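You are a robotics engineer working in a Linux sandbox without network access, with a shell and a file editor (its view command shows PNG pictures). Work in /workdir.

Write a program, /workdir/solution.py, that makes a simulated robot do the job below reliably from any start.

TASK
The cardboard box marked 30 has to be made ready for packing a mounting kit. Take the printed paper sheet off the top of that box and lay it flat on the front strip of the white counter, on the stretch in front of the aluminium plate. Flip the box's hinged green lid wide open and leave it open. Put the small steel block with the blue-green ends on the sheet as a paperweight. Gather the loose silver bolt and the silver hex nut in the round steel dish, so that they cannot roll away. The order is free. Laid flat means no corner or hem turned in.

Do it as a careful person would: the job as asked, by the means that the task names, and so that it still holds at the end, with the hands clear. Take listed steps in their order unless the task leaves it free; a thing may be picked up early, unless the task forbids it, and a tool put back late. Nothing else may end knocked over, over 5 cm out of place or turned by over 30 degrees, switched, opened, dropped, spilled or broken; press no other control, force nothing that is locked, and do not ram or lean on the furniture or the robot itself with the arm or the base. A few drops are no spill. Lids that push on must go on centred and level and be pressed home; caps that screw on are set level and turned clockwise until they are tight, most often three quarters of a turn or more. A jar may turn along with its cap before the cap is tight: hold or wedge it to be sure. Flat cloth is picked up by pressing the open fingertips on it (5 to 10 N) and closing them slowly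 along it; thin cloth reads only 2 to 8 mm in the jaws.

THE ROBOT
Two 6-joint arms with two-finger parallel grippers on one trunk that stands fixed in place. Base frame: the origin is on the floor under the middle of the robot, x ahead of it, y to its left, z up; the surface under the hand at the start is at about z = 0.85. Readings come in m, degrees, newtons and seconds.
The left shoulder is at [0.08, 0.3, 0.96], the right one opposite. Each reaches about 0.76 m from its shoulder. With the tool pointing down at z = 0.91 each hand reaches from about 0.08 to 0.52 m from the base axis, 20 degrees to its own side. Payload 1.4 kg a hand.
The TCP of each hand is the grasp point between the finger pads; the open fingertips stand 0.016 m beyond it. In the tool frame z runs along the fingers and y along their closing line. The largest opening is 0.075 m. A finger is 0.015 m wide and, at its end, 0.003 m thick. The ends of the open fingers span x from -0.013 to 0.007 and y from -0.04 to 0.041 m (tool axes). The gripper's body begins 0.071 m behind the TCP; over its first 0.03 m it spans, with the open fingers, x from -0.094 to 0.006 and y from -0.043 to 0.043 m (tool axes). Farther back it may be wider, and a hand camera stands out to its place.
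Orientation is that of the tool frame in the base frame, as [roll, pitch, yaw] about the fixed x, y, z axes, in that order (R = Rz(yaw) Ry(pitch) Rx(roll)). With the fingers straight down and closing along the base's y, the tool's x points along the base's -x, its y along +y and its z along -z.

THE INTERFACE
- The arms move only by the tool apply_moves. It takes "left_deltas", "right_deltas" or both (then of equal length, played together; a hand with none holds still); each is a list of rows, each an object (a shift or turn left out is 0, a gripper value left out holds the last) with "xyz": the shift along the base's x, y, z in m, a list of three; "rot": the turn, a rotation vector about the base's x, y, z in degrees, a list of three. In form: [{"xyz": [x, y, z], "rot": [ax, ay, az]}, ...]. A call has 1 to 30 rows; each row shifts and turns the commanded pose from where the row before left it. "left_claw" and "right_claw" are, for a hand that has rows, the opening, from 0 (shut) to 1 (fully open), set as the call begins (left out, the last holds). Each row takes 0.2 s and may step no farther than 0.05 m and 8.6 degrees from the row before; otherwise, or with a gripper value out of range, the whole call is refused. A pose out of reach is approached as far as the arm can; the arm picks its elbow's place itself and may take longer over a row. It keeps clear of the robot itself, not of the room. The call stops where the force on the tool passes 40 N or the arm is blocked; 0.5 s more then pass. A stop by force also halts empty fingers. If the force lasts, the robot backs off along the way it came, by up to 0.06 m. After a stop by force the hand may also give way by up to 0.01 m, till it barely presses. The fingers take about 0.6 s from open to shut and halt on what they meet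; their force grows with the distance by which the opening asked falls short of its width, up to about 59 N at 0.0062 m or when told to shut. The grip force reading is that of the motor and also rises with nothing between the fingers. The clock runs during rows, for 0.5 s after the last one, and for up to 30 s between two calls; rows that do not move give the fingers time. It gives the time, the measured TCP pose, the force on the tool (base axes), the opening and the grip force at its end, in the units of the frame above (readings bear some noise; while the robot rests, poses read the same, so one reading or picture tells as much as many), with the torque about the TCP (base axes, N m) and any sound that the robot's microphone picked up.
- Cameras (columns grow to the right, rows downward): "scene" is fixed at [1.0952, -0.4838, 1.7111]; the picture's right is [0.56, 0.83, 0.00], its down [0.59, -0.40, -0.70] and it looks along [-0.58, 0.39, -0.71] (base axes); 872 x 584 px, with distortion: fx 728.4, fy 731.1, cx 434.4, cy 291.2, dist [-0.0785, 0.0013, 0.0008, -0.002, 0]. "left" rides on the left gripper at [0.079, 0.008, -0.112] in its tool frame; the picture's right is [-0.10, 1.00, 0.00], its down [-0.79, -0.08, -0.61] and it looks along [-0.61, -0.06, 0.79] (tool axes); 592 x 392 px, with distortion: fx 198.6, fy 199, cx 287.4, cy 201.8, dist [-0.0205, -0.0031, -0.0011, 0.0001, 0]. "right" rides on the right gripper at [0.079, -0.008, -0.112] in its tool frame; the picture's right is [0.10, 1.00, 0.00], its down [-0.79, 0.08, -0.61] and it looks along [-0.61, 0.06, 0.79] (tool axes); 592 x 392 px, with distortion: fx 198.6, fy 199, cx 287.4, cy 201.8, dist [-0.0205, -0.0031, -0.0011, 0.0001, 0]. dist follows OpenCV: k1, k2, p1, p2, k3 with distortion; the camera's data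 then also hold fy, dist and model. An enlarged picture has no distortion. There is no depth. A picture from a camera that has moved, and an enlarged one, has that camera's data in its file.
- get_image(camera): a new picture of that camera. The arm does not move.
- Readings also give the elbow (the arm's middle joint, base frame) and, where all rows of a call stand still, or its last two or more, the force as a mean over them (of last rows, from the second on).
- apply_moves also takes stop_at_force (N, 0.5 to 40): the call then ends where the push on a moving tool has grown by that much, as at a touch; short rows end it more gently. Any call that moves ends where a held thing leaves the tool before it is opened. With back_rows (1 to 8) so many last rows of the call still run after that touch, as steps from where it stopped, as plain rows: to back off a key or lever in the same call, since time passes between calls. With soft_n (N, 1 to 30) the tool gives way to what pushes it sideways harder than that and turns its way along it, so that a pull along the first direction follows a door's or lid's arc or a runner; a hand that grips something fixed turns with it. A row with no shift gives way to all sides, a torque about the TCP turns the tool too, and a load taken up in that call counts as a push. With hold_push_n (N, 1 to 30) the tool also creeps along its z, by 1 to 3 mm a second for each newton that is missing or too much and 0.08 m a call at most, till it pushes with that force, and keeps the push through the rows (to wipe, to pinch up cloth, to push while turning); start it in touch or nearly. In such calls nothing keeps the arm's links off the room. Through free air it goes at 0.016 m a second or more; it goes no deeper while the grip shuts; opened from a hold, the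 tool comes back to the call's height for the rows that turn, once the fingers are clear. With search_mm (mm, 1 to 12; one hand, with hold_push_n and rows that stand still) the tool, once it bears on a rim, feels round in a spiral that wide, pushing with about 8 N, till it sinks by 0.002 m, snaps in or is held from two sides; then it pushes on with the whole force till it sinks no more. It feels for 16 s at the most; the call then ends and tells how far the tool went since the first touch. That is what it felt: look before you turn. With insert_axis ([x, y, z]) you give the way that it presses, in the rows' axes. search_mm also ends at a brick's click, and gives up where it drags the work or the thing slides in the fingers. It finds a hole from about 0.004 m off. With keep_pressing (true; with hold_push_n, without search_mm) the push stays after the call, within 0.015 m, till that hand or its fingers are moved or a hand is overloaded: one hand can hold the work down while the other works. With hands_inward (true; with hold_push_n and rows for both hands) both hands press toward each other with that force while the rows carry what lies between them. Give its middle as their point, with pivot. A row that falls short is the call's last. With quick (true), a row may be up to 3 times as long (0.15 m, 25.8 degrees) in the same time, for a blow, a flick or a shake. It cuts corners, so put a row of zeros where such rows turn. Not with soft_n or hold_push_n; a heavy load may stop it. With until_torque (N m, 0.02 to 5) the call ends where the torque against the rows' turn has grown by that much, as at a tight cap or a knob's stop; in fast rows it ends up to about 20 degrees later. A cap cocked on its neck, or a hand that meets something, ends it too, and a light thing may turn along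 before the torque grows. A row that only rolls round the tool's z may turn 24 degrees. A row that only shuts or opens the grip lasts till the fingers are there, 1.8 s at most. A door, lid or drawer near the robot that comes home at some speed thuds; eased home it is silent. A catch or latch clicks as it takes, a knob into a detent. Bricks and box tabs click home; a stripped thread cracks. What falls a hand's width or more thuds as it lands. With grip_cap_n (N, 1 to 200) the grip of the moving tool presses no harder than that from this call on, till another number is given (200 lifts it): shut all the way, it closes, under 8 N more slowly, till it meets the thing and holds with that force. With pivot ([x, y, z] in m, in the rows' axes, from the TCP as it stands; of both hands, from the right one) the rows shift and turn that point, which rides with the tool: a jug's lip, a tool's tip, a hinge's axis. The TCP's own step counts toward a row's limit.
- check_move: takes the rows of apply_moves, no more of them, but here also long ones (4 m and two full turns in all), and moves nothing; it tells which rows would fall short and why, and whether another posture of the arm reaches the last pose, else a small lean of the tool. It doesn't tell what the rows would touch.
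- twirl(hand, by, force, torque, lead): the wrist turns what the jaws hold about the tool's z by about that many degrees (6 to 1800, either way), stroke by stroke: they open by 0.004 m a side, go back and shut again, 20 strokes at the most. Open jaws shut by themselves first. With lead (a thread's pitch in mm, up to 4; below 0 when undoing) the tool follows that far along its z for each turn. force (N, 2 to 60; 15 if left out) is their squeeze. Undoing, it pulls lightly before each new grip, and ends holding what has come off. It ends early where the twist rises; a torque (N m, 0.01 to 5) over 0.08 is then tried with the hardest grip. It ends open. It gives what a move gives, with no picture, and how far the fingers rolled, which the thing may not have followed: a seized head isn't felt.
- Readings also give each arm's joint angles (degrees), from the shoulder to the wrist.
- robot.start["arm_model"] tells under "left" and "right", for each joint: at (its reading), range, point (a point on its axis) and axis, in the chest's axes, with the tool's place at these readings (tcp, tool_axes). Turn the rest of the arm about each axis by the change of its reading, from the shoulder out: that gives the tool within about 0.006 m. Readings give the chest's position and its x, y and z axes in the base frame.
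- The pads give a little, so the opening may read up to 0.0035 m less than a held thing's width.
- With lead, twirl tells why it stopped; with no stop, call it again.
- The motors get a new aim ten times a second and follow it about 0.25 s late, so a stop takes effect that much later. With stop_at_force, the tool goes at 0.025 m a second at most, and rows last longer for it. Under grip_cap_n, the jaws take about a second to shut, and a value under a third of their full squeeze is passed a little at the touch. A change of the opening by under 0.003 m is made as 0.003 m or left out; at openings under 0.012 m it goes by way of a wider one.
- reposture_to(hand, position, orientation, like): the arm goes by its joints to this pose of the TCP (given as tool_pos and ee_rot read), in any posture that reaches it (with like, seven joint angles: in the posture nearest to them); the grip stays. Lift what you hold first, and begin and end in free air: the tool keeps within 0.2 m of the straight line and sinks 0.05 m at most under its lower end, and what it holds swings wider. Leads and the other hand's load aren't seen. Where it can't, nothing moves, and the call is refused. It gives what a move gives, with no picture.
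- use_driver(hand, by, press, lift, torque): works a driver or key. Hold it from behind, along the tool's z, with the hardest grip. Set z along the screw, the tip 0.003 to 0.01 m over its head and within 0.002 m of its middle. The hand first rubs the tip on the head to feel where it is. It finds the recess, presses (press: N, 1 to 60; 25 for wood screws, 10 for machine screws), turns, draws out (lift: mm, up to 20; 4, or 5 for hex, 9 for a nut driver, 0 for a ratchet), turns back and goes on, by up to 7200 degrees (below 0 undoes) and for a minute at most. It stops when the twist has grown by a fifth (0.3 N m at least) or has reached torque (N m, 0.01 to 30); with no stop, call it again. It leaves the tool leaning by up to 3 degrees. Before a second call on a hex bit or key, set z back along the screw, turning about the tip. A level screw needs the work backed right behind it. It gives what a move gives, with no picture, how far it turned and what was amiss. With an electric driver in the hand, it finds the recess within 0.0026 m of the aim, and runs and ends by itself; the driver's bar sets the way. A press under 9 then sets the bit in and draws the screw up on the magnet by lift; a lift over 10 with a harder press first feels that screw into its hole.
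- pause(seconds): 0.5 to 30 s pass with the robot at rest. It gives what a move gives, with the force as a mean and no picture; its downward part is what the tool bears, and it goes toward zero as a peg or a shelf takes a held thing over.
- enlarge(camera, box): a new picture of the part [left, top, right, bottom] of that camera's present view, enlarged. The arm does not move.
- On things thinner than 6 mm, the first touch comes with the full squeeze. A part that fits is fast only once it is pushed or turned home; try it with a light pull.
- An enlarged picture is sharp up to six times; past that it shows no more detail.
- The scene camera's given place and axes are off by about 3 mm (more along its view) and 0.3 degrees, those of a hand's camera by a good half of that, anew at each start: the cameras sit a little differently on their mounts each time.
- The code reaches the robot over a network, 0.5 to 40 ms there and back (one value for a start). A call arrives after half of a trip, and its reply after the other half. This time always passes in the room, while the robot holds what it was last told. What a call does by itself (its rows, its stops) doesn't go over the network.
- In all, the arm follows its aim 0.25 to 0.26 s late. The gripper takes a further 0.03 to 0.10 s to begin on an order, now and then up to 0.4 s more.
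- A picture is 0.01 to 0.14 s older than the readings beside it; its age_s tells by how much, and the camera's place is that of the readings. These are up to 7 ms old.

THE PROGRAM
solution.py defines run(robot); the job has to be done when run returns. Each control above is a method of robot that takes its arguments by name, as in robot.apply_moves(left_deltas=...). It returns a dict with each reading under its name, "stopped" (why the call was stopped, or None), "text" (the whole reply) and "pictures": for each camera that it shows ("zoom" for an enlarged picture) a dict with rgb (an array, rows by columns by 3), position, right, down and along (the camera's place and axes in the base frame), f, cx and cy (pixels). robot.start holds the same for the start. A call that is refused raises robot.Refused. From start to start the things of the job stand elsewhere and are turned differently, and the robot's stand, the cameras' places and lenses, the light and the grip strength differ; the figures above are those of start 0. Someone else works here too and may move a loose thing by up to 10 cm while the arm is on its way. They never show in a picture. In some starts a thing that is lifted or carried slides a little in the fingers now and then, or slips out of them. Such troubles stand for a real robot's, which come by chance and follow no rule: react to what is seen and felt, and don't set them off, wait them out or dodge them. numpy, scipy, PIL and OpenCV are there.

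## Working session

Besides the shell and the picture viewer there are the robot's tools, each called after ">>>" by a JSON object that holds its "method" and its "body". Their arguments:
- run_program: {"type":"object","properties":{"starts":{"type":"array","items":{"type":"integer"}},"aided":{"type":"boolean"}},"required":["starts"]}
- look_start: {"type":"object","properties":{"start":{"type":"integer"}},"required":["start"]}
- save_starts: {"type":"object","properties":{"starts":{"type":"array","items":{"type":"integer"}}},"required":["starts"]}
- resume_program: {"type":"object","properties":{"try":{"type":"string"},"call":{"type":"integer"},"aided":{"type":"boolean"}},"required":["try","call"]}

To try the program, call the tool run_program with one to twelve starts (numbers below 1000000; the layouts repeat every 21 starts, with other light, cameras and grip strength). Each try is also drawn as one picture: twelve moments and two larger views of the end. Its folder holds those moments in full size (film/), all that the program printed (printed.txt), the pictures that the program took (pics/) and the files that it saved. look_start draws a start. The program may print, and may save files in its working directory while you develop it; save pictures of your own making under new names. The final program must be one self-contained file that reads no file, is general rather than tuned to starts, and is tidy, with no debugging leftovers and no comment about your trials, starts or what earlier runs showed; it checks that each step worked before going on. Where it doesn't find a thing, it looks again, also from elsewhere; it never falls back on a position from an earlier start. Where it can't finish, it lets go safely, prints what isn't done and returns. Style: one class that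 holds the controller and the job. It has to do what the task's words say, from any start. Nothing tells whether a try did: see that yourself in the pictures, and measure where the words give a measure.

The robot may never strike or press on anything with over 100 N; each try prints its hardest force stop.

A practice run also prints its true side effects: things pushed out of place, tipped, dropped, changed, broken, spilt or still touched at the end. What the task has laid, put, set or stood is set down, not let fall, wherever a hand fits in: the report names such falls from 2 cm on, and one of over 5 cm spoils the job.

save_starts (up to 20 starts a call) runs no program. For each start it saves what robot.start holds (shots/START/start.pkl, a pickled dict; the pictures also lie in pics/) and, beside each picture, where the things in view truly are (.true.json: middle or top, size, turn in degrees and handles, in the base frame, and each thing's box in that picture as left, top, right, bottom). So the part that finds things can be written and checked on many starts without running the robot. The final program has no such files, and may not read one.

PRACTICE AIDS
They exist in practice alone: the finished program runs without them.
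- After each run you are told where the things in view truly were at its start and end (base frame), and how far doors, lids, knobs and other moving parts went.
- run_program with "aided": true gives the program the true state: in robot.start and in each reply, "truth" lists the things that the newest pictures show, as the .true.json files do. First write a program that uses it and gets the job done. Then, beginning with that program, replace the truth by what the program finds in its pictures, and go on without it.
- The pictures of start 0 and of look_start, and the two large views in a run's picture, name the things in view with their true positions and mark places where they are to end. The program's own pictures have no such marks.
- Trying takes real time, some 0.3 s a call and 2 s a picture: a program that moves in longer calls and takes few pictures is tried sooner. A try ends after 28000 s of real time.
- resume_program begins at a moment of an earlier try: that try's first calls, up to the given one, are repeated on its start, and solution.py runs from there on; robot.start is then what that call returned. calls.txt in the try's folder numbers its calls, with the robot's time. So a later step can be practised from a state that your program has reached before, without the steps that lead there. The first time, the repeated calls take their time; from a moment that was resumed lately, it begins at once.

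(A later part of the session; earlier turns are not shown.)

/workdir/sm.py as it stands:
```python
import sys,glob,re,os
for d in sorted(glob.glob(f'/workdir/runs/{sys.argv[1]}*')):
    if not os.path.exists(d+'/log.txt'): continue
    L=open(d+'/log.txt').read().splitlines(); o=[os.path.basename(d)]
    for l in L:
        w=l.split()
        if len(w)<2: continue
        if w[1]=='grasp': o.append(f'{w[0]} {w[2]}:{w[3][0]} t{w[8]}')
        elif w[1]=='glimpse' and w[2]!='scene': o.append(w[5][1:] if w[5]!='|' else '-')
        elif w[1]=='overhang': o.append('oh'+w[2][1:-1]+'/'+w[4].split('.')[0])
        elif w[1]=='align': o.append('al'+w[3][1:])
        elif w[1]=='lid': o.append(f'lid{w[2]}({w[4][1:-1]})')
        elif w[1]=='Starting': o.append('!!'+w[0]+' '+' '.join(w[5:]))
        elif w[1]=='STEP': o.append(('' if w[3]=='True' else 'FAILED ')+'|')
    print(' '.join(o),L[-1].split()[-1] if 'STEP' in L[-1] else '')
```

View /workdir/tmp/a.png

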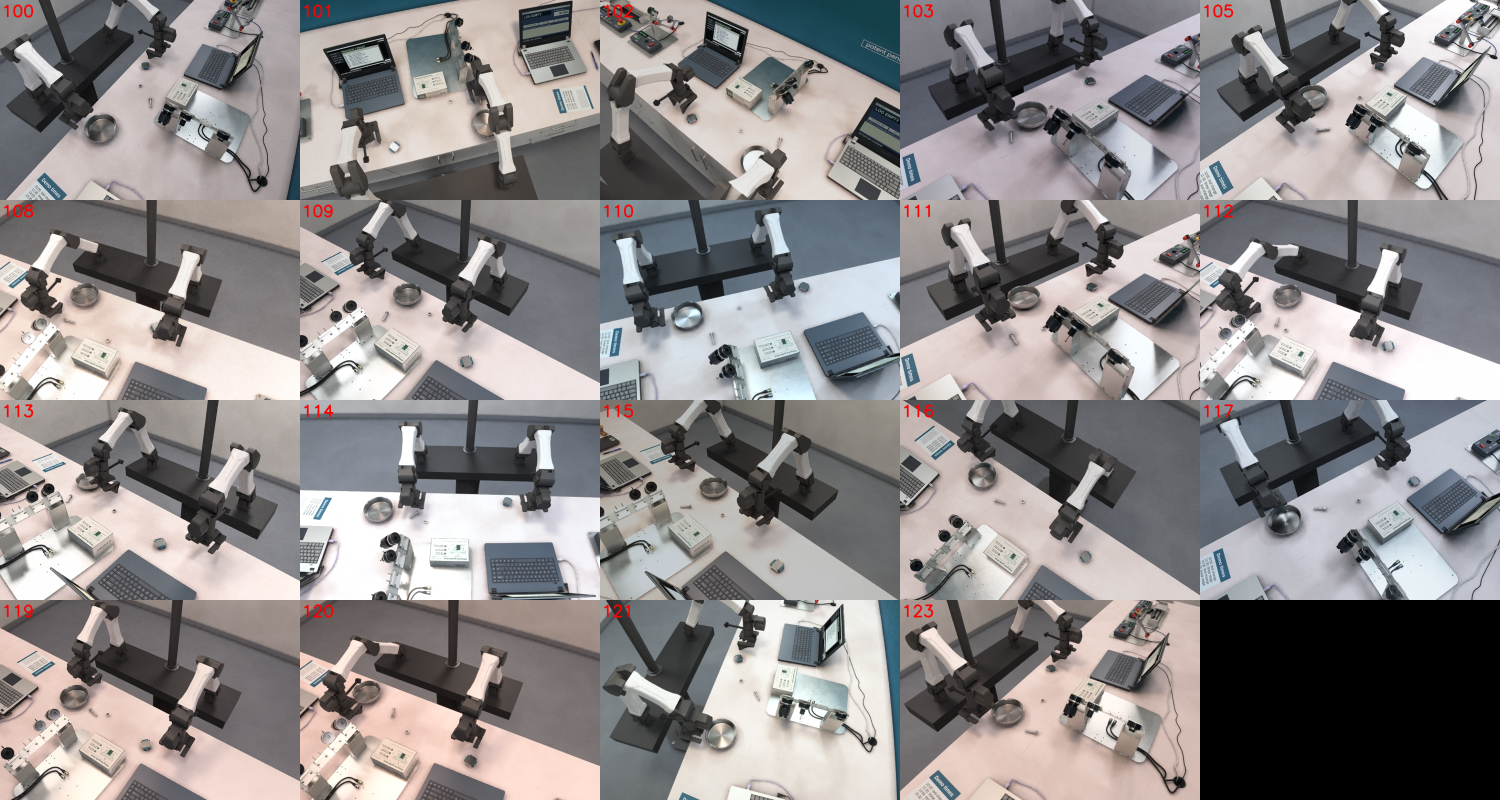

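>>> {"method": "run_program", "body": {"starts": [48,46,42,101,102,123], "aided": true}}

```text
start 48: the program ran to its end; ended at 348 s after 254 calls; force stops 0; side effects: none; picture: runs/041_start48/film.png
truly, at the start (base frame, m): printed paper sheet middle [0.645, 0.045, 0.918], its own corners [[0.591, 0.128, 0.918], [0.592, -0.037, 0.92], [0.699, -0.037, 0.918], [0.698, 0.128, 0.919]], 100% lying open; counter front strip top [0.405, 0.07, 0.85], turned -90.0 degrees; white cardboard box lid middle [0.641, 0.045, 0.916], turned to -0.0 degrees (shut 0.0, open 165.0); small sample block middle [0.467, 0.219, 0.859], turned -86.0 degrees; bolt middle [0.513, -0.278, 0.859], turned -9.0 degrees; parts dish top [0.337, -0.105, 0.864], turned 166.0 degrees; nut middle [0.539, -0.147, 0.854], turned 93.0 degrees; steel parts dish middle [0.337, -0.105, 0.871], turned 166.0 degrees; dark laptop ctrl key middle [0.668, 0.31, 0.868], slid to -0.0 (shut 0.0, open 0.002); dark laptop alt key middle [0.668, 0.327, 0.868], slid to -0.0 (shut 0.0, open 0.002); dark laptop left key middle [0.669, 0.292, 0.868], slid to -0.0 (shut 0.0, open 0.002); dark laptop up key middle [0.67, 0.274, 0.868], slid to -0.0 (shut 0.0, open 0.002); dark laptop down key middle [0.67, 0.256, 0.868], slid to -0.0 (shut 0.0, open 0.002); dark laptop right key middle [0.671, 0.238, 0.868], slid to -0.0 (shut 0.0, open 0.002); dark laptop space key middle [0.665, 0.388, 0.868], slid to -0.0 (shut 0.0, open 0.002); dark laptop slash key middle [0.687, 0.306, 0.868], slid to -0.0 (shut 0.0, open 0.002)
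truly, at the end (base frame, m): printed paper sheet middle [0.433, 0.04, 0.85], its own corners [[0.384, 0.125, 0.85], [0.375, -0.039, 0.852], [0.481, -0.045, 0.85], [0.491, 0.12, 0.851]], 100% lying open; counter front strip top [0.405, 0.07, 0.85], turned -90.0 degrees; white cardboard box lid middle [0.771, 0.048, 0.935], turned to 165.0 degrees (shut 0.0, open 165.0); small sample block middle [0.43, 0.052, 0.86], turned -111.0 degrees; bolt middle [0.345, -0.121, 0.873], turned 26.0 degrees; parts dish top [0.337, -0.105, 0.864], turned 166.0 degrees; nut middle [0.324, -0.088, 0.868], turned 111.0 degrees; steel parts dish middle [0.337, -0.105, 0.871], turned 166.0 degrees; grey laptop network plug middle [0.595, -0.527, 0.862], turned 1.0 degrees; dark laptop space key middle [0.665, 0.388, 0.868], slid to -0.0 (shut 0.0, open 0.002); demo flyer middle [0.385, -0.73, 0.85], its own corners [[0.3, -0.827, 0.85], [0.448, -0.842, 0.85], [0.47, -0.633, 0.85], [0.322, -0.618, 0.85]], 100% lying open; dark laptop alt key middle [0.668, 0.327, 0.868], slid to -0.0 (shut 0.0, open 0.002); suction tool middle [0.67, -0.192, 1.026], turned 87.0 degrees; dark laptop ctrl key middle [0.668, 0.31, 0.868], slid to -0.0 (shut 0.0, open 0.002); dark laptop left key middle [0.669, 0.292, 0.868], slid to -0.0 (shut 0.0, open 0.002); dark laptop alt key middle [0.663, 0.448, 0.868], slid to -0.0 (shut 0.0, open 0.002)
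truly, parts that move: white cardboard box lid turns from 0 (shut) to 165 (open) degrees: -0 at the start, -0 to 165 on the way, 165 at the end; dark laptop ctrl key slides from 0 (shut) to 2 (open) mm: -0 at the start, -0 to -0 on the way, -0 at the end; dark laptop alt key slides from 0 (shut) to 2 (open) mm: -0 at the start, -0 to -0 on the way, -0 at the end; dark laptop left key slides from 0 (shut) to 2 (open) mm: -0 at the start, -0 to -0 on the way, -0 at the end; dark laptop up key slides from 0 (shut) to 2 (open) mm: -0 at the start, -0 to -0 on the way, -0 at the end; dark laptop down key slides from 0 (shut) to 2 (open) mm: -0 at the start, -0 to -0 on the way, -0 at the end; dark laptop right key slides from 0 (shut) to 2 (open) mm: -0 at the start, -0 to -0 on the way, -0 at the end; dark laptop space key slides from 0 (shut) to 2 (open) mm: -0 at the start, -0 to -0 on the way, -0 at the end
#254 The job is done.

start 46: the program ran to its end; ended at 290 s after 238 calls; force stops 0; side effects: none; picture: runs/041_start46/film.png
truly, at the start (base frame, m): printed paper sheet middle [0.695, 0.145, 0.918], its own corners [[0.641, 0.228, 0.918], [0.642, 0.063, 0.92], [0.749, 0.063, 0.918], [0.748, 0.228, 0.919]], 100% lying open; counter front strip top [0.455, 0.17, 0.85], turned -90.0 degrees; white cardboard box lid middle [0.691, 0.145, 0.916], turned to -0.0 degrees (shut 0.0, open 165.0); small sample block middle [0.56, 0.416, 0.859], turned -39.0 degrees; bolt middle [0.582, -0.058, 0.859], turned 21.0 degrees; parts dish top [0.411, -0.057, 0.864], turned -135.0 degrees; nut middle [0.437, 0.114, 0.854], turned -60.0 degrees; steel parts dish middle [0.411, -0.057, 0.871], turned -135.0 degrees; grey laptop network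 plug middle [0.645, -0.427, 0.862], turned 1.0 degrees; grey laptop ctrl key middle [0.672, -0.462, 0.873], slid to -0.0 (shut 0.0, open 0.002); dark laptop right key middle [0.721, 0.338, 0.868], slid to -0.0 (shut 0.0, open 0.002); grey laptop fn key middle [0.672, -0.482, 0.873], slid to -0.0 (shut 0.0, open 0.002); dark laptop down key middle [0.72, 0.356, 0.868], slid to -0.0 (shut 0.0, open 0.002); demo flyer middle [0.435, -0.63, 0.85], its own corners [[0.35, -0.727, 0.85], [0.498, -0.742, 0.85], [0.52, -0.533, 0.85], [0.372, -0.518, 0.85]], 100% lying open; dark laptop up key middle [0.72, 0.374, 0.868], slid to -0.0 (shut 0.0, open 0.002); white cardboard box middle [0.696, 0.145, 0.886], turned -90.0 degrees
truly, at the end (base frame, m): printed paper sheet middle [0.475, 0.124, 0.85], its own corners [[0.415, 0.202, 0.85], [0.428, 0.038, 0.852], [0.535, 0.047, 0.85], [0.522, 0.211, 0.851]], 100% lying open; counter front strip top [0.455, 0.17, 0.85], turned -90.0 degrees; white cardboard box lid middle [0.821, 0.149, 0.935], turned to 165.0 degrees (shut 0.0, open 165.0); small sample block middle [0.487, 0.125, 0.86], turned -71.0 degrees; bolt middle [0.421, -0.033, 0.873], turned 30.0 degrees; parts dish top [0.411, -0.057, 0.864], turned -135.0 degrees; nut middle [0.411, -0.063, 0.868], turned -46.0 degrees; demo flyer middle [0.435, -0.63, 0.85], its own corners [[0.35, -0.727, 0.85], [0.498, -0.742, 0.85], [0.52, -0.533, 0.85], [0.372, -0.518, 0.85]], 100% lying open; steel parts dish middle [0.411, -0.057, 0.871], turned -135.0 degrees; grey laptop network plug middle [0.645, -0.427, 0.862], turned 1.0 degrees; grey laptop ctrl key middle [0.672, -0.462, 0.873], slid to -0.0 (shut 0.0, open 0.002); grey laptop fn key middle [0.672, -0.482, 0.873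], slid to -0.0 (shut 0.0, open 0.002)
truly, parts that move: white cardboard box lid turns from 0 (shut) to 165 (open) degrees: -0 at the start, -0 to 165 on the way, 165 at the end; grey laptop ctrl key slides from 0 (shut) to 2 (open) mm: -0 at the start, -0 to -0 on the way, -0 at the end; dark laptop right key slides from 0 (shut) to 2 (open) mm: -0 at the start, -0 to -0 on the way, -0 at the end; grey laptop fn key slides from 0 (shut) to 2 (open) mm: -0 at the start, -0 to -0 on the way, -0 at the end; dark laptop down key slides from 0 (shut) to 2 (open) mm: -0 at the start, -0 to -0 on the way, -0 at the end; dark laptop up key slides from 0 (shut) to 2 (open) mm: -0 at the start, -0 to -0 on the way, -0 at the end; grey laptop shift key slides from 0 (shut) to 2 (open) mm: -0 at the start, -0 to -0 on the way, -0 at the end; grey laptop menu key slides from 0 (shut) to 2 (open) mm: -0 at the start, -0 to -0 on the way, -0 at the end
#238 The job is done.

start 42: the program ran to its end; ended at 292 s after 227 calls; force stops 0; side effects: none; picture: runs/041_start42/film.png
truly, at the start (base frame, m): printed paper sheet middle [0.645, 0.045, 0.918], its own corners [[0.591, 0.128, 0.918], [0.592, -0.037, 0.92], [0.699, -0.037, 0.918], [0.698, 0.128, 0.919]], 100% lying open; counter front strip top [0.405, 0.07, 0.85], turned -90.0 degrees; white cardboard box lid middle [0.641, 0.045, 0.916], turned to -0.0 degrees (shut 0.0, open 165.0); small sample block middle [0.428, 0.288, 0.859], turned -81.0 degrees; bolt middle [0.521, -0.231, 0.859], turned 53.0 degrees; parts dish top [0.351, -0.146, 0.864], turned -12.0 degrees; nut middle [0.509, 0.024, 0.854], turned 159.0 degrees; steel parts dish middle [0.351, -0.146, 0.871], turned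 -12.0 degrees; dark laptop ctrl key middle [0.668, 0.31, 0.868], slid to -0.0 (shut 0.0, open 0.002); dark laptop alt key middle [0.668, 0.327, 0.868], slid to -0.0 (shut 0.0, open 0.002); dark laptop left key middle [0.669, 0.292, 0.868], slid to -0.0 (shut 0.0, open 0.002); dark laptop up key middle [0.67, 0.274, 0.868], slid to -0.0 (shut 0.0, open 0.002); dark laptop down key middle [0.67, 0.256, 0.868], slid to -0.0 (shut 0.0, open 0.002); dark laptop right key middle [0.671, 0.238, 0.868], slid to -0.0 (shut 0.0, open 0.002); dark laptop space key middle [0.665, 0.388, 0.868], slid to -0.0 (shut 0.0, open 0.002); dark laptop slash key middle [0.687, 0.306, 0.868], slid to -0.0 (shut 0.0, open 0.002)
truly, at the end (base frame, m): printed paper sheet middle [0.42, 0.027, 0.85], its own corners [[0.353, 0.1, 0.85], [0.381, -0.063, 0.852], [0.486, -0.045, 0.85], [0.459, 0.118, 0.851]], 100% lying open; counter front strip top [0.405, 0.07, 0.85], turned -90.0 degrees; white cardboard box lid middle [0.765, 0.046, 0.935], turned to 165.0 degrees (shut 0.0, open 165.0); small sample block middle [0.417, 0.023, 0.86], turned -115.0 degrees; bolt middle [0.336, -0.148, 0.873], turned 72.0 degrees; parts dish top [0.351, -0.146, 0.864], turned -12.0 degrees; nut middle [0.376, -0.147, 0.868], turned 115.0 degrees; steel parts dish middle [0.351, -0.146, 0.871], turned -12.0 degrees; grey laptop network plug middle [0.595, -0.527, 0.862], turned 1.0 degrees; dark laptop space key middle [0.665, 0.388, 0.868], slid to -0.0 (shut 0.0, open 0.002); demo flyer middle [0.385, -0.73, 0.85], its own corners [[0.3, -0.827, 0.85], [0.448, -0.842, 0.85], [0.47, -0.633, 0.85], [0.322, -0.618, 0.85]], 100% lying open; dark laptop alt key middle [0.668, 0.327, 0.868], slid to -0.0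 (shut 0.0, open 0.002); dark laptop ctrl key middle [0.668, 0.31, 0.868], slid to -0.0 (shut 0.0, open 0.002); suction tool middle [0.67, -0.192, 1.026], turned 87.0 degrees; dark laptop alt key middle [0.663, 0.448, 0.868], slid to -0.0 (shut 0.0, open 0.002); dark laptop left key middle [0.669, 0.292, 0.868], slid to -0.0 (shut 0.0, open 0.002)
truly, parts that move: white cardboard box lid turns from 0 (shut) to 165 (open) degrees: -0 at the start, -0 to 165 on the way, 165 at the end; dark laptop ctrl key slides from 0 (shut) to 2 (open) mm: -0 at the start, -0 to -0 on the way, -0 at the end; dark laptop alt key slides from 0 (shut) to 2 (open) mm: -0 at the start, -0 to -0 on the way, -0 at the end; dark laptop left key slides from 0 (shut) to 2 (open) mm: -0 at the start, -0 to -0 on the way, -0 at the end; dark laptop up key slides from 0 (shut) to 2 (open) mm: -0 at the start, -0 to -0 on the way, -0 at the end; dark laptop down key slides from 0 (shut) to 2 (open) mm: -0 at the start, -0 to -0 on the way, -0 at the end; dark laptop right key slides from 0 (shut) to 2 (open) mm: -0 at the start, -0 to -0 on the way, -0 at the end; dark laptop space key slides from 0 (shut) to 2 (open) mm: -0 at the start, -0 to -0 on the way, -0 at the end
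#227 The job is done.

start 101: the program ran to its end; ended at 281 s after 227 calls; force stops 0; side effects: none; picture: runs/041_start101/film.png
truly, at the start (base frame, m): printed paper sheet middle [0.645, -0.055, 0.918], its own corners [[0.591, 0.028, 0.918], [0.592, -0.137, 0.92], [0.699, -0.137, 0.918], [0.698, 0.028, 0.919]], 100% lying open; counter front strip top [0.405, -0.03, 0.85], turned -90.0 degrees; white cardboard box lid middle [0.641, -0.055, 0.916], turned to -0.0 degrees (shut 0.0, open 165.0); small sample block middle [0.36, 0.199, 0.859], turned 131.0 degrees; bolt middle [0.504, -0.305, 0.859], turned -2.0 degrees; parts dish top [0.362, -0.295, 0.864], turned 90.0 degrees; nut middle [0.536, -0.142, 0.854], turned -118.0 degrees; steel parts dish middle [0.362, -0.295, 0.871], turned 90.0 degrees; suction tool middle [0.67, -0.292, 1.026], turned 87.0 degrees; dark laptop space key middle [0.665, 0.288, 0.868], slid to -0.0 (shut 0.0, open 0.002); dark laptop alt key middle [0.663, 0.348, 0.868], slid to -0.0 (shut 0.0, open 0.002); dark laptop menu key middle [0.662, 0.366, 0.868], slid to -0.0 (shut 0.0, open 0.002); dark laptop fn key middle [0.662, 0.384, 0.868], slid to -0.0 (shut 0.0, open 0.002); dark laptop alt key middle [0.668, 0.227, 0.868], slid to -0.0 (shut 0.0, open 0.002); dark laptop ctrl key middle [0.661, 0.404, 0.868], slid to -0.0 (shut 0.0, open 0.002); white cardboard box middle [0.646, -0.055, 0.886], turned -90.0 degrees
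truly, at the end (base frame, m): printed paper sheet middle [0.427, -0.092, 0.85], its own corners [[0.379, -0.007, 0.85], [0.369, -0.171, 0.852], [0.476, -0.178, 0.85], [0.486, -0.013, 0.851]], 100% lying open; counter front strip top [0.405, -0.03, 0.85], turned -90.0 degrees; white cardboard box lid middle [0.767, -0.056, 0.935], turned to 165.0 degrees (shut 0.0, open 165.0); small sample block middle [0.426, -0.099, 0.86], turned 99.0 degrees; bolt middle [0.368, -0.279, 0.873], turned 0.0 degrees; parts dish top [0.362, -0.295, 0.864], turned 90.0 degrees; nut middle [0.375, -0.32, 0.868], turned -128.0 degrees; steel parts dish middle [0.362, -0.295, 0.871], turned 90.0 degrees; suction tool middle [0.67, -0.292, 1.026], turned 87.0 degrees; dark laptop fn key middle [0.662, 0.384, 0.868], slid to -0.0 (shut 0.0, open 0.002); dark laptop menu key middle [0.662, 0.366, 0.868], slid to -0.0 (shut 0.0, open 0.002); dark laptop alt key middle [0.663, 0.348, 0.868], slid to -0.0 (shut 0.0, open 0.002); dark laptop ctrl key middle [0.661, 0.404, 0.868], slid to -0.0 (shut 0.0, open 0.002); dark laptop network plug middle [0.655, 0.444, 0.86], turned 2.0 degrees; dark laptop space key middle [0.665, 0.288, 0.868], slid to -0.0 (shut 0.0, open 0.002); dark laptop Z key middle [0.681, 0.367, 0.868], slid to -0.0 (shut 0.0, open 0.002)
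truly, parts that move: white cardboard box lid turns from 0 (shut) to 165 (open) degrees: -0 at the start, -0 to 165 on the way, 165 at the end; dark laptop space key slides from 0 (shut) to 2 (open) mm: -0 at the start, -0 to -0 on the way, -0 at the end; dark laptop alt key slides from 0 (shut) to 2 (open) mm: -0 at the start, -0 to -0 on the way, -0 at the end; dark laptop menu key slides from 0 (shut) to 2 (open) mm: -0 at the start, -0 to -0 on the way, -0 at the end; dark laptop fn key slides from 0 (shut) to 2 (open) mm: -0 at the start, -0 to -0 on the way, -0 at the end; dark laptop ctrl key slides from 0 (shut) to 2 (open) mm: -0 at the start, -0 to -0 on the way, -0 at the end; grey laptop ctrl key slides from 0 (shut) to 2 (open) mm: -0 at the start, -0 to -0 on the way, -0 at the end; dark laptop Z key slides from 0 (shut) to 2 (open) mm: -0 at the start, -0 to -0 on the way, -0 at the end
#227 The job is done.

start 102: the program ran to its end; ended at 285 s after 229 calls; force stops 0; side effects: sample small tipped; picture: runs/041_start102/film.png
truly, at the start (base frame, m): printed paper sheet middle [0.695, 0.095, 0.918], its own corners [[0.641, 0.178, 0.918], [0.642, 0.013, 0.92], [0.749, 0.013, 0.918], [0.748, 0.178, 0.919]], 100% lying open; counter front strip top [0.455, 0.12, 0.85], turned -90.0 degrees; white cardboard box lid middle [0.691, 0.095, 0.916], turned to -0.0 degrees (shut 0.0, open 165.0); small sample block middle [0.404, 0.212, 0.859], turned -23.0 degrees; bolt middle [0.576, -0.224, 0.859], turned -163.0 degrees; nut middle [0.511, -0.035, 0.854], turned -155.0 degrees; steel parts dish middle [0.425, -0.202, 0.871], turned 119.0 degrees; dark laptop down key middle [0.72, 0.306, 0.868], slid to -0.0 (shut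 0.0, open 0.002); dark laptop up key middle [0.72, 0.324, 0.868], slid to -0.0 (shut 0.0, open 0.002); dark laptop right key middle [0.721, 0.288, 0.868], slid to -0.0 (shut 0.0, open 0.002); dark laptop left key middle [0.719, 0.342, 0.868], slid to -0.0 (shut 0.0, open 0.002); dark laptop ctrl key middle [0.718, 0.36, 0.868], slid to -0.0 (shut 0.0, open 0.002); dark laptop alt key middle [0.718, 0.377, 0.868], slid to -0.0 (shut 0.0, open 0.002); dark laptop shift key middle [0.738, 0.322, 0.868], slid to -0.0 (shut 0.0, open 0.002); dark laptop end key middle [0.74, 0.289, 0.868], slid to -0.0 (shut 0.0, open 0.002); dark laptop slash key middle [0.737, 0.356, 0.868], slid to -0.0 (shut 0.0, open 0.002)
truly, at the end (base frame, m): printed paper sheet middle [0.475, 0.062, 0.85], its own corners [[0.421, 0.144, 0.85], [0.422, -0.021, 0.852], [0.529, -0.02, 0.85], [0.528, 0.145, 0.851]], 100% lying open; counter front strip top [0.455, 0.12, 0.85], turned -90.0 degrees; white cardboard box lid middle [0.823, 0.1, 0.935], turned to 165.0 degrees (shut 0.0, open 165.0); small sample block middle [0.492, 0.06, 0.86], turned 126.0 degrees; bolt middle [0.433, -0.214, 0.873], turned -154.0 degrees; parts dish top [0.425, -0.202, 0.864], turned 119.0 degrees; nut middle [0.425, -0.176, 0.868], turned -163.0 degrees; steel parts dish middle [0.425, -0.202, 0.871], turned 119.0 degrees; demo flyer middle [0.435, -0.68, 0.85], its own corners [[0.35, -0.777, 0.85], [0.498, -0.792, 0.85], [0.52, -0.583, 0.85], [0.372, -0.568, 0.85]], 100% lying open; grey laptop network plug middle [0.645, -0.477, 0.862], turned 1.0 degrees
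truly, parts that move: white cardboard box lid turns from 0 (shut) to 165 (open) degrees: -0 at the start, -0 to 165 on the way, 165 at the end; dark laptop down key slides from 0 (shut) to 2 (open) mm: -0 at the start, -0 to -0 on the way, -0 at the end; dark laptop up key slides from 0 (shut) to 2 (open) mm: -0 at the start, -0 to -0 on the way, -0 at the end; dark laptop right key slides from 0 (shut) to 2 (open) mm: -0 at the start, -0 to -0 on the way, -0 at the end; dark laptop left key slides from 0 (shut) to 2 (open) mm: -0 at the start, -0 to -0 on the way, -0 at the end; dark laptop ctrl key slides from 0 (shut) to 2 (open) mm: -0 at the start, -0 to -0 on the way, -0 at the end; dark laptop alt key slides from 0 (shut) to 2 (open) mm: -0 at the start, -0 to -0 on the way, -0 at the end; dark laptop shift key slides from 0 (shut) to 2 (open) mm: -0 at the start, -0 to -0 on the way, -0 at the end
#229 The job is done.

start 123: the program ran to its end; ended at 302 s after 234 calls; force stops 0; side effects: none; picture: runs/041_start123/film.png
truly, at the start (base frame, m): printed paper sheet middle [0.695, 0.095, 0.918], its own corners [[0.641, 0.178, 0.918], [0.642, 0.013, 0.92], [0.749, 0.013, 0.918], [0.748, 0.178, 0.919]], 100% lying open; counter front strip top [0.455, 0.12, 0.85], turned -90.0 degrees; white cardboard box lid middle [0.691, 0.095, 0.916], turned to -0.0 degrees (shut 0.0, open 165.0); small sample block middle [0.404, 0.212, 0.859], turned -23.0 degrees; bolt middle [0.576, -0.224, 0.859], turned -163.0 degrees; parts dish top [0.425, -0.202, 0.864], turned 119.0 degrees; nut middle [0.511, -0.035, 0.854], turned -155.0 degrees; steel parts dish middle [0.425, -0.202, 0.871], turned 119.0 degrees; dark laptop down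 key middle [0.72, 0.306, 0.868], slid to -0.0 (shut 0.0, open 0.002); dark laptop up key middle [0.72, 0.324, 0.868], slid to -0.0 (shut 0.0, open 0.002); dark laptop right key middle [0.721, 0.288, 0.868], slid to -0.0 (shut 0.0, open 0.002); dark laptop left key middle [0.719, 0.342, 0.868], slid to -0.0 (shut 0.0, open 0.002); dark laptop ctrl key middle [0.718, 0.36, 0.868], slid to -0.0 (shut 0.0, open 0.002); dark laptop alt key middle [0.718, 0.377, 0.868], slid to -0.0 (shut 0.0, open 0.002); dark laptop shift key middle [0.738, 0.322, 0.868], slid to -0.0 (shut 0.0, open 0.002); dark laptop end key middle [0.74, 0.289, 0.868], slid to -0.0 (shut 0.0, open 0.002)
truly, at the end (base frame, m): printed paper sheet middle [0.472, 0.063, 0.85], its own corners [[0.419, 0.146, 0.85], [0.417, -0.019, 0.852], [0.524, -0.02, 0.85], [0.526, 0.145, 0.851]], 100% lying open; counter front strip top [0.455, 0.12, 0.85], turned -90.0 degrees; white cardboard box lid middle [0.819, 0.098, 0.935], turned to 165.0 degrees (shut 0.0, open 165.0); small sample block middle [0.475, 0.066, 0.86], turned -43.0 degrees; bolt middle [0.433, -0.215, 0.873], turned -145.0 degrees; parts dish top [0.425, -0.202, 0.864], turned 119.0 degrees; nut middle [0.416, -0.189, 0.868], turned 166.0 degrees; steel parts dish middle [0.425, -0.202, 0.871], turned 119.0 degrees; demo flyer middle [0.435, -0.68, 0.85], its own corners [[0.35, -0.777, 0.85], [0.498, -0.792, 0.85], [0.52, -0.583, 0.85], [0.372, -0.568, 0.85]], 100% lying open; grey laptop network plug middle [0.645, -0.477, 0.862], turned 1.0 degrees
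truly, parts that move: white cardboard box lid turns from 0 (shut) to 165 (open) degrees: -0 at the start, -0 to 165 on the way, 165 at the end; dark laptop down key slides from 0 (shut) to 2 (open) mm: -0 at the start, -0 to -0 on the way, -0 at the end; dark laptop up key slides from 0 (shut) to 2 (open) mm: -0 at the start, -0 to -0 on the way, -0 at the end; dark laptop right key slides from 0 (shut) to 2 (open) mm: -0 at the start, -0 to -0 on the way, -0 at the end; dark laptop left key slides from 0 (shut) to 2 (open) mm: -0 at the start, -0 to -0 on the way, -0 at the end; dark laptop ctrl key slides from 0 (shut) to 2 (open) mm: -0 at the start, -0 to -0 on the way, -0 at the end; dark laptop alt key slides from 0 (shut) to 2 (open) mm: -0 at the start, -0 to -0 on the way, -0 at the end; dark laptop shift key slides from 0 (shut) to 2 (open) mm: -0 at the start, -0 to -0 on the way, -0 at the end
#18 Starting a step afresh: the bolt is not where it was.
#234 The job is done.
```

```bash
cd /workdir && python3 sm.py 041 && ls runs/041_start102 runs/041_start102/film && cat runs/041_start102/printed.txt | head -50
```

```text
041_start101 #16 bolt:r t10 .90 .89 .90 .70 .89 | #60 nut:r t20 .98 .89 .95 .67 .93 | al.79 .87 oh0/1 .87 oh20/2 .87 oh34/2 al.51 | al.80 lid0(-0.0) al.69 al.75 lid48(46.7) al.70 lid165(165.0) | #189 block:l t30 .78 .77 | | | | | | 
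041_start102 #16 bolt:r t25 .89 .87 .62 .73 | #52 nut:r t25 .83 .75 .95 .96 .61 .88 | al.79 .87 oh-1/2 .87 oh19/2 .86 oh40/2 al.64 | al.79 lid0(-0.0) al.75 al.72 lid48(43.8) al.72 lid165(165.0) | #190 block:l t15 .75 .77 .70 | | | | | | 
041_start123 #15 bolt:r t25 .46 !!#18 the bolt is not where it was. #26 bolt:r t15 .89 .86 .60 .76 | #63 nut:r t25 .94 .95 .95 .56 .80 | al.81 .85 oh-2/2 .86 oh23/1 .86 oh37/1 al.63 | al.81 lid0(-0.0) al.79 al.74 lid48(44.4) al.75 lid165(165.0) | #196 block:l t15 .80 .74 | | | | | | 
041_start42 #14 bolt:r t10 .83 .77 .51 .86 | #52 nut:r t30 .84 .96 .93 .66 .94 | al.80 .87 oh-0/-0 .87 oh19/-2 .88 oh35/-2 al.58 | al.80 lid0(-0.0) al.78 al.77 lid48(46.2) al.77 lid165(165.0) | #188 block:l t0 .74 .76 | | | | | | 
041_start46 #16 bolt:r t35 .56 .75 .50 .52 .46 .64 | #59 nut:r t30 .93 .70 .94 .64 .50 .64 | al.80 .87 oh-1/-1 .87 oh23/-2 .88 oh36/-2 al.59 | al.80 lid0(-0.0) al.77 al.74 lid48(44.4) al.75 lid165(165.0) | #202 block:l t30 .78 .67 | | | | | | 
041_start48 .70 .71 #31 bolt:r t5 .92 .82 .58 .76 | #68 nut:r t20 .81 .95 .95 .63 .97 | .66 .68 al.78 .78 oh-0/-1 .82 oh20/-1 .84 oh35/-0 al.58 | al.79 lid0(-0.0) al.77 al.71 lid48(44.6) al.72 lid165(165.0) | #213 block:l t0 .78 .70 | | | | | | 
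runs/041_start102:
calls.txt
film
film.png
log.txt
pics
printed.txt
solution.py
views.pkl

runs/041_start102/film:
00_0s.png
01_23s.png
02_39s.png
03_62s.png
04_78s.png
05_95s.png
06_120s.png
07_143s.png
08_167s.png
09_206s.png
10_245s.png
11_285s.png
#229 The job is done.
```

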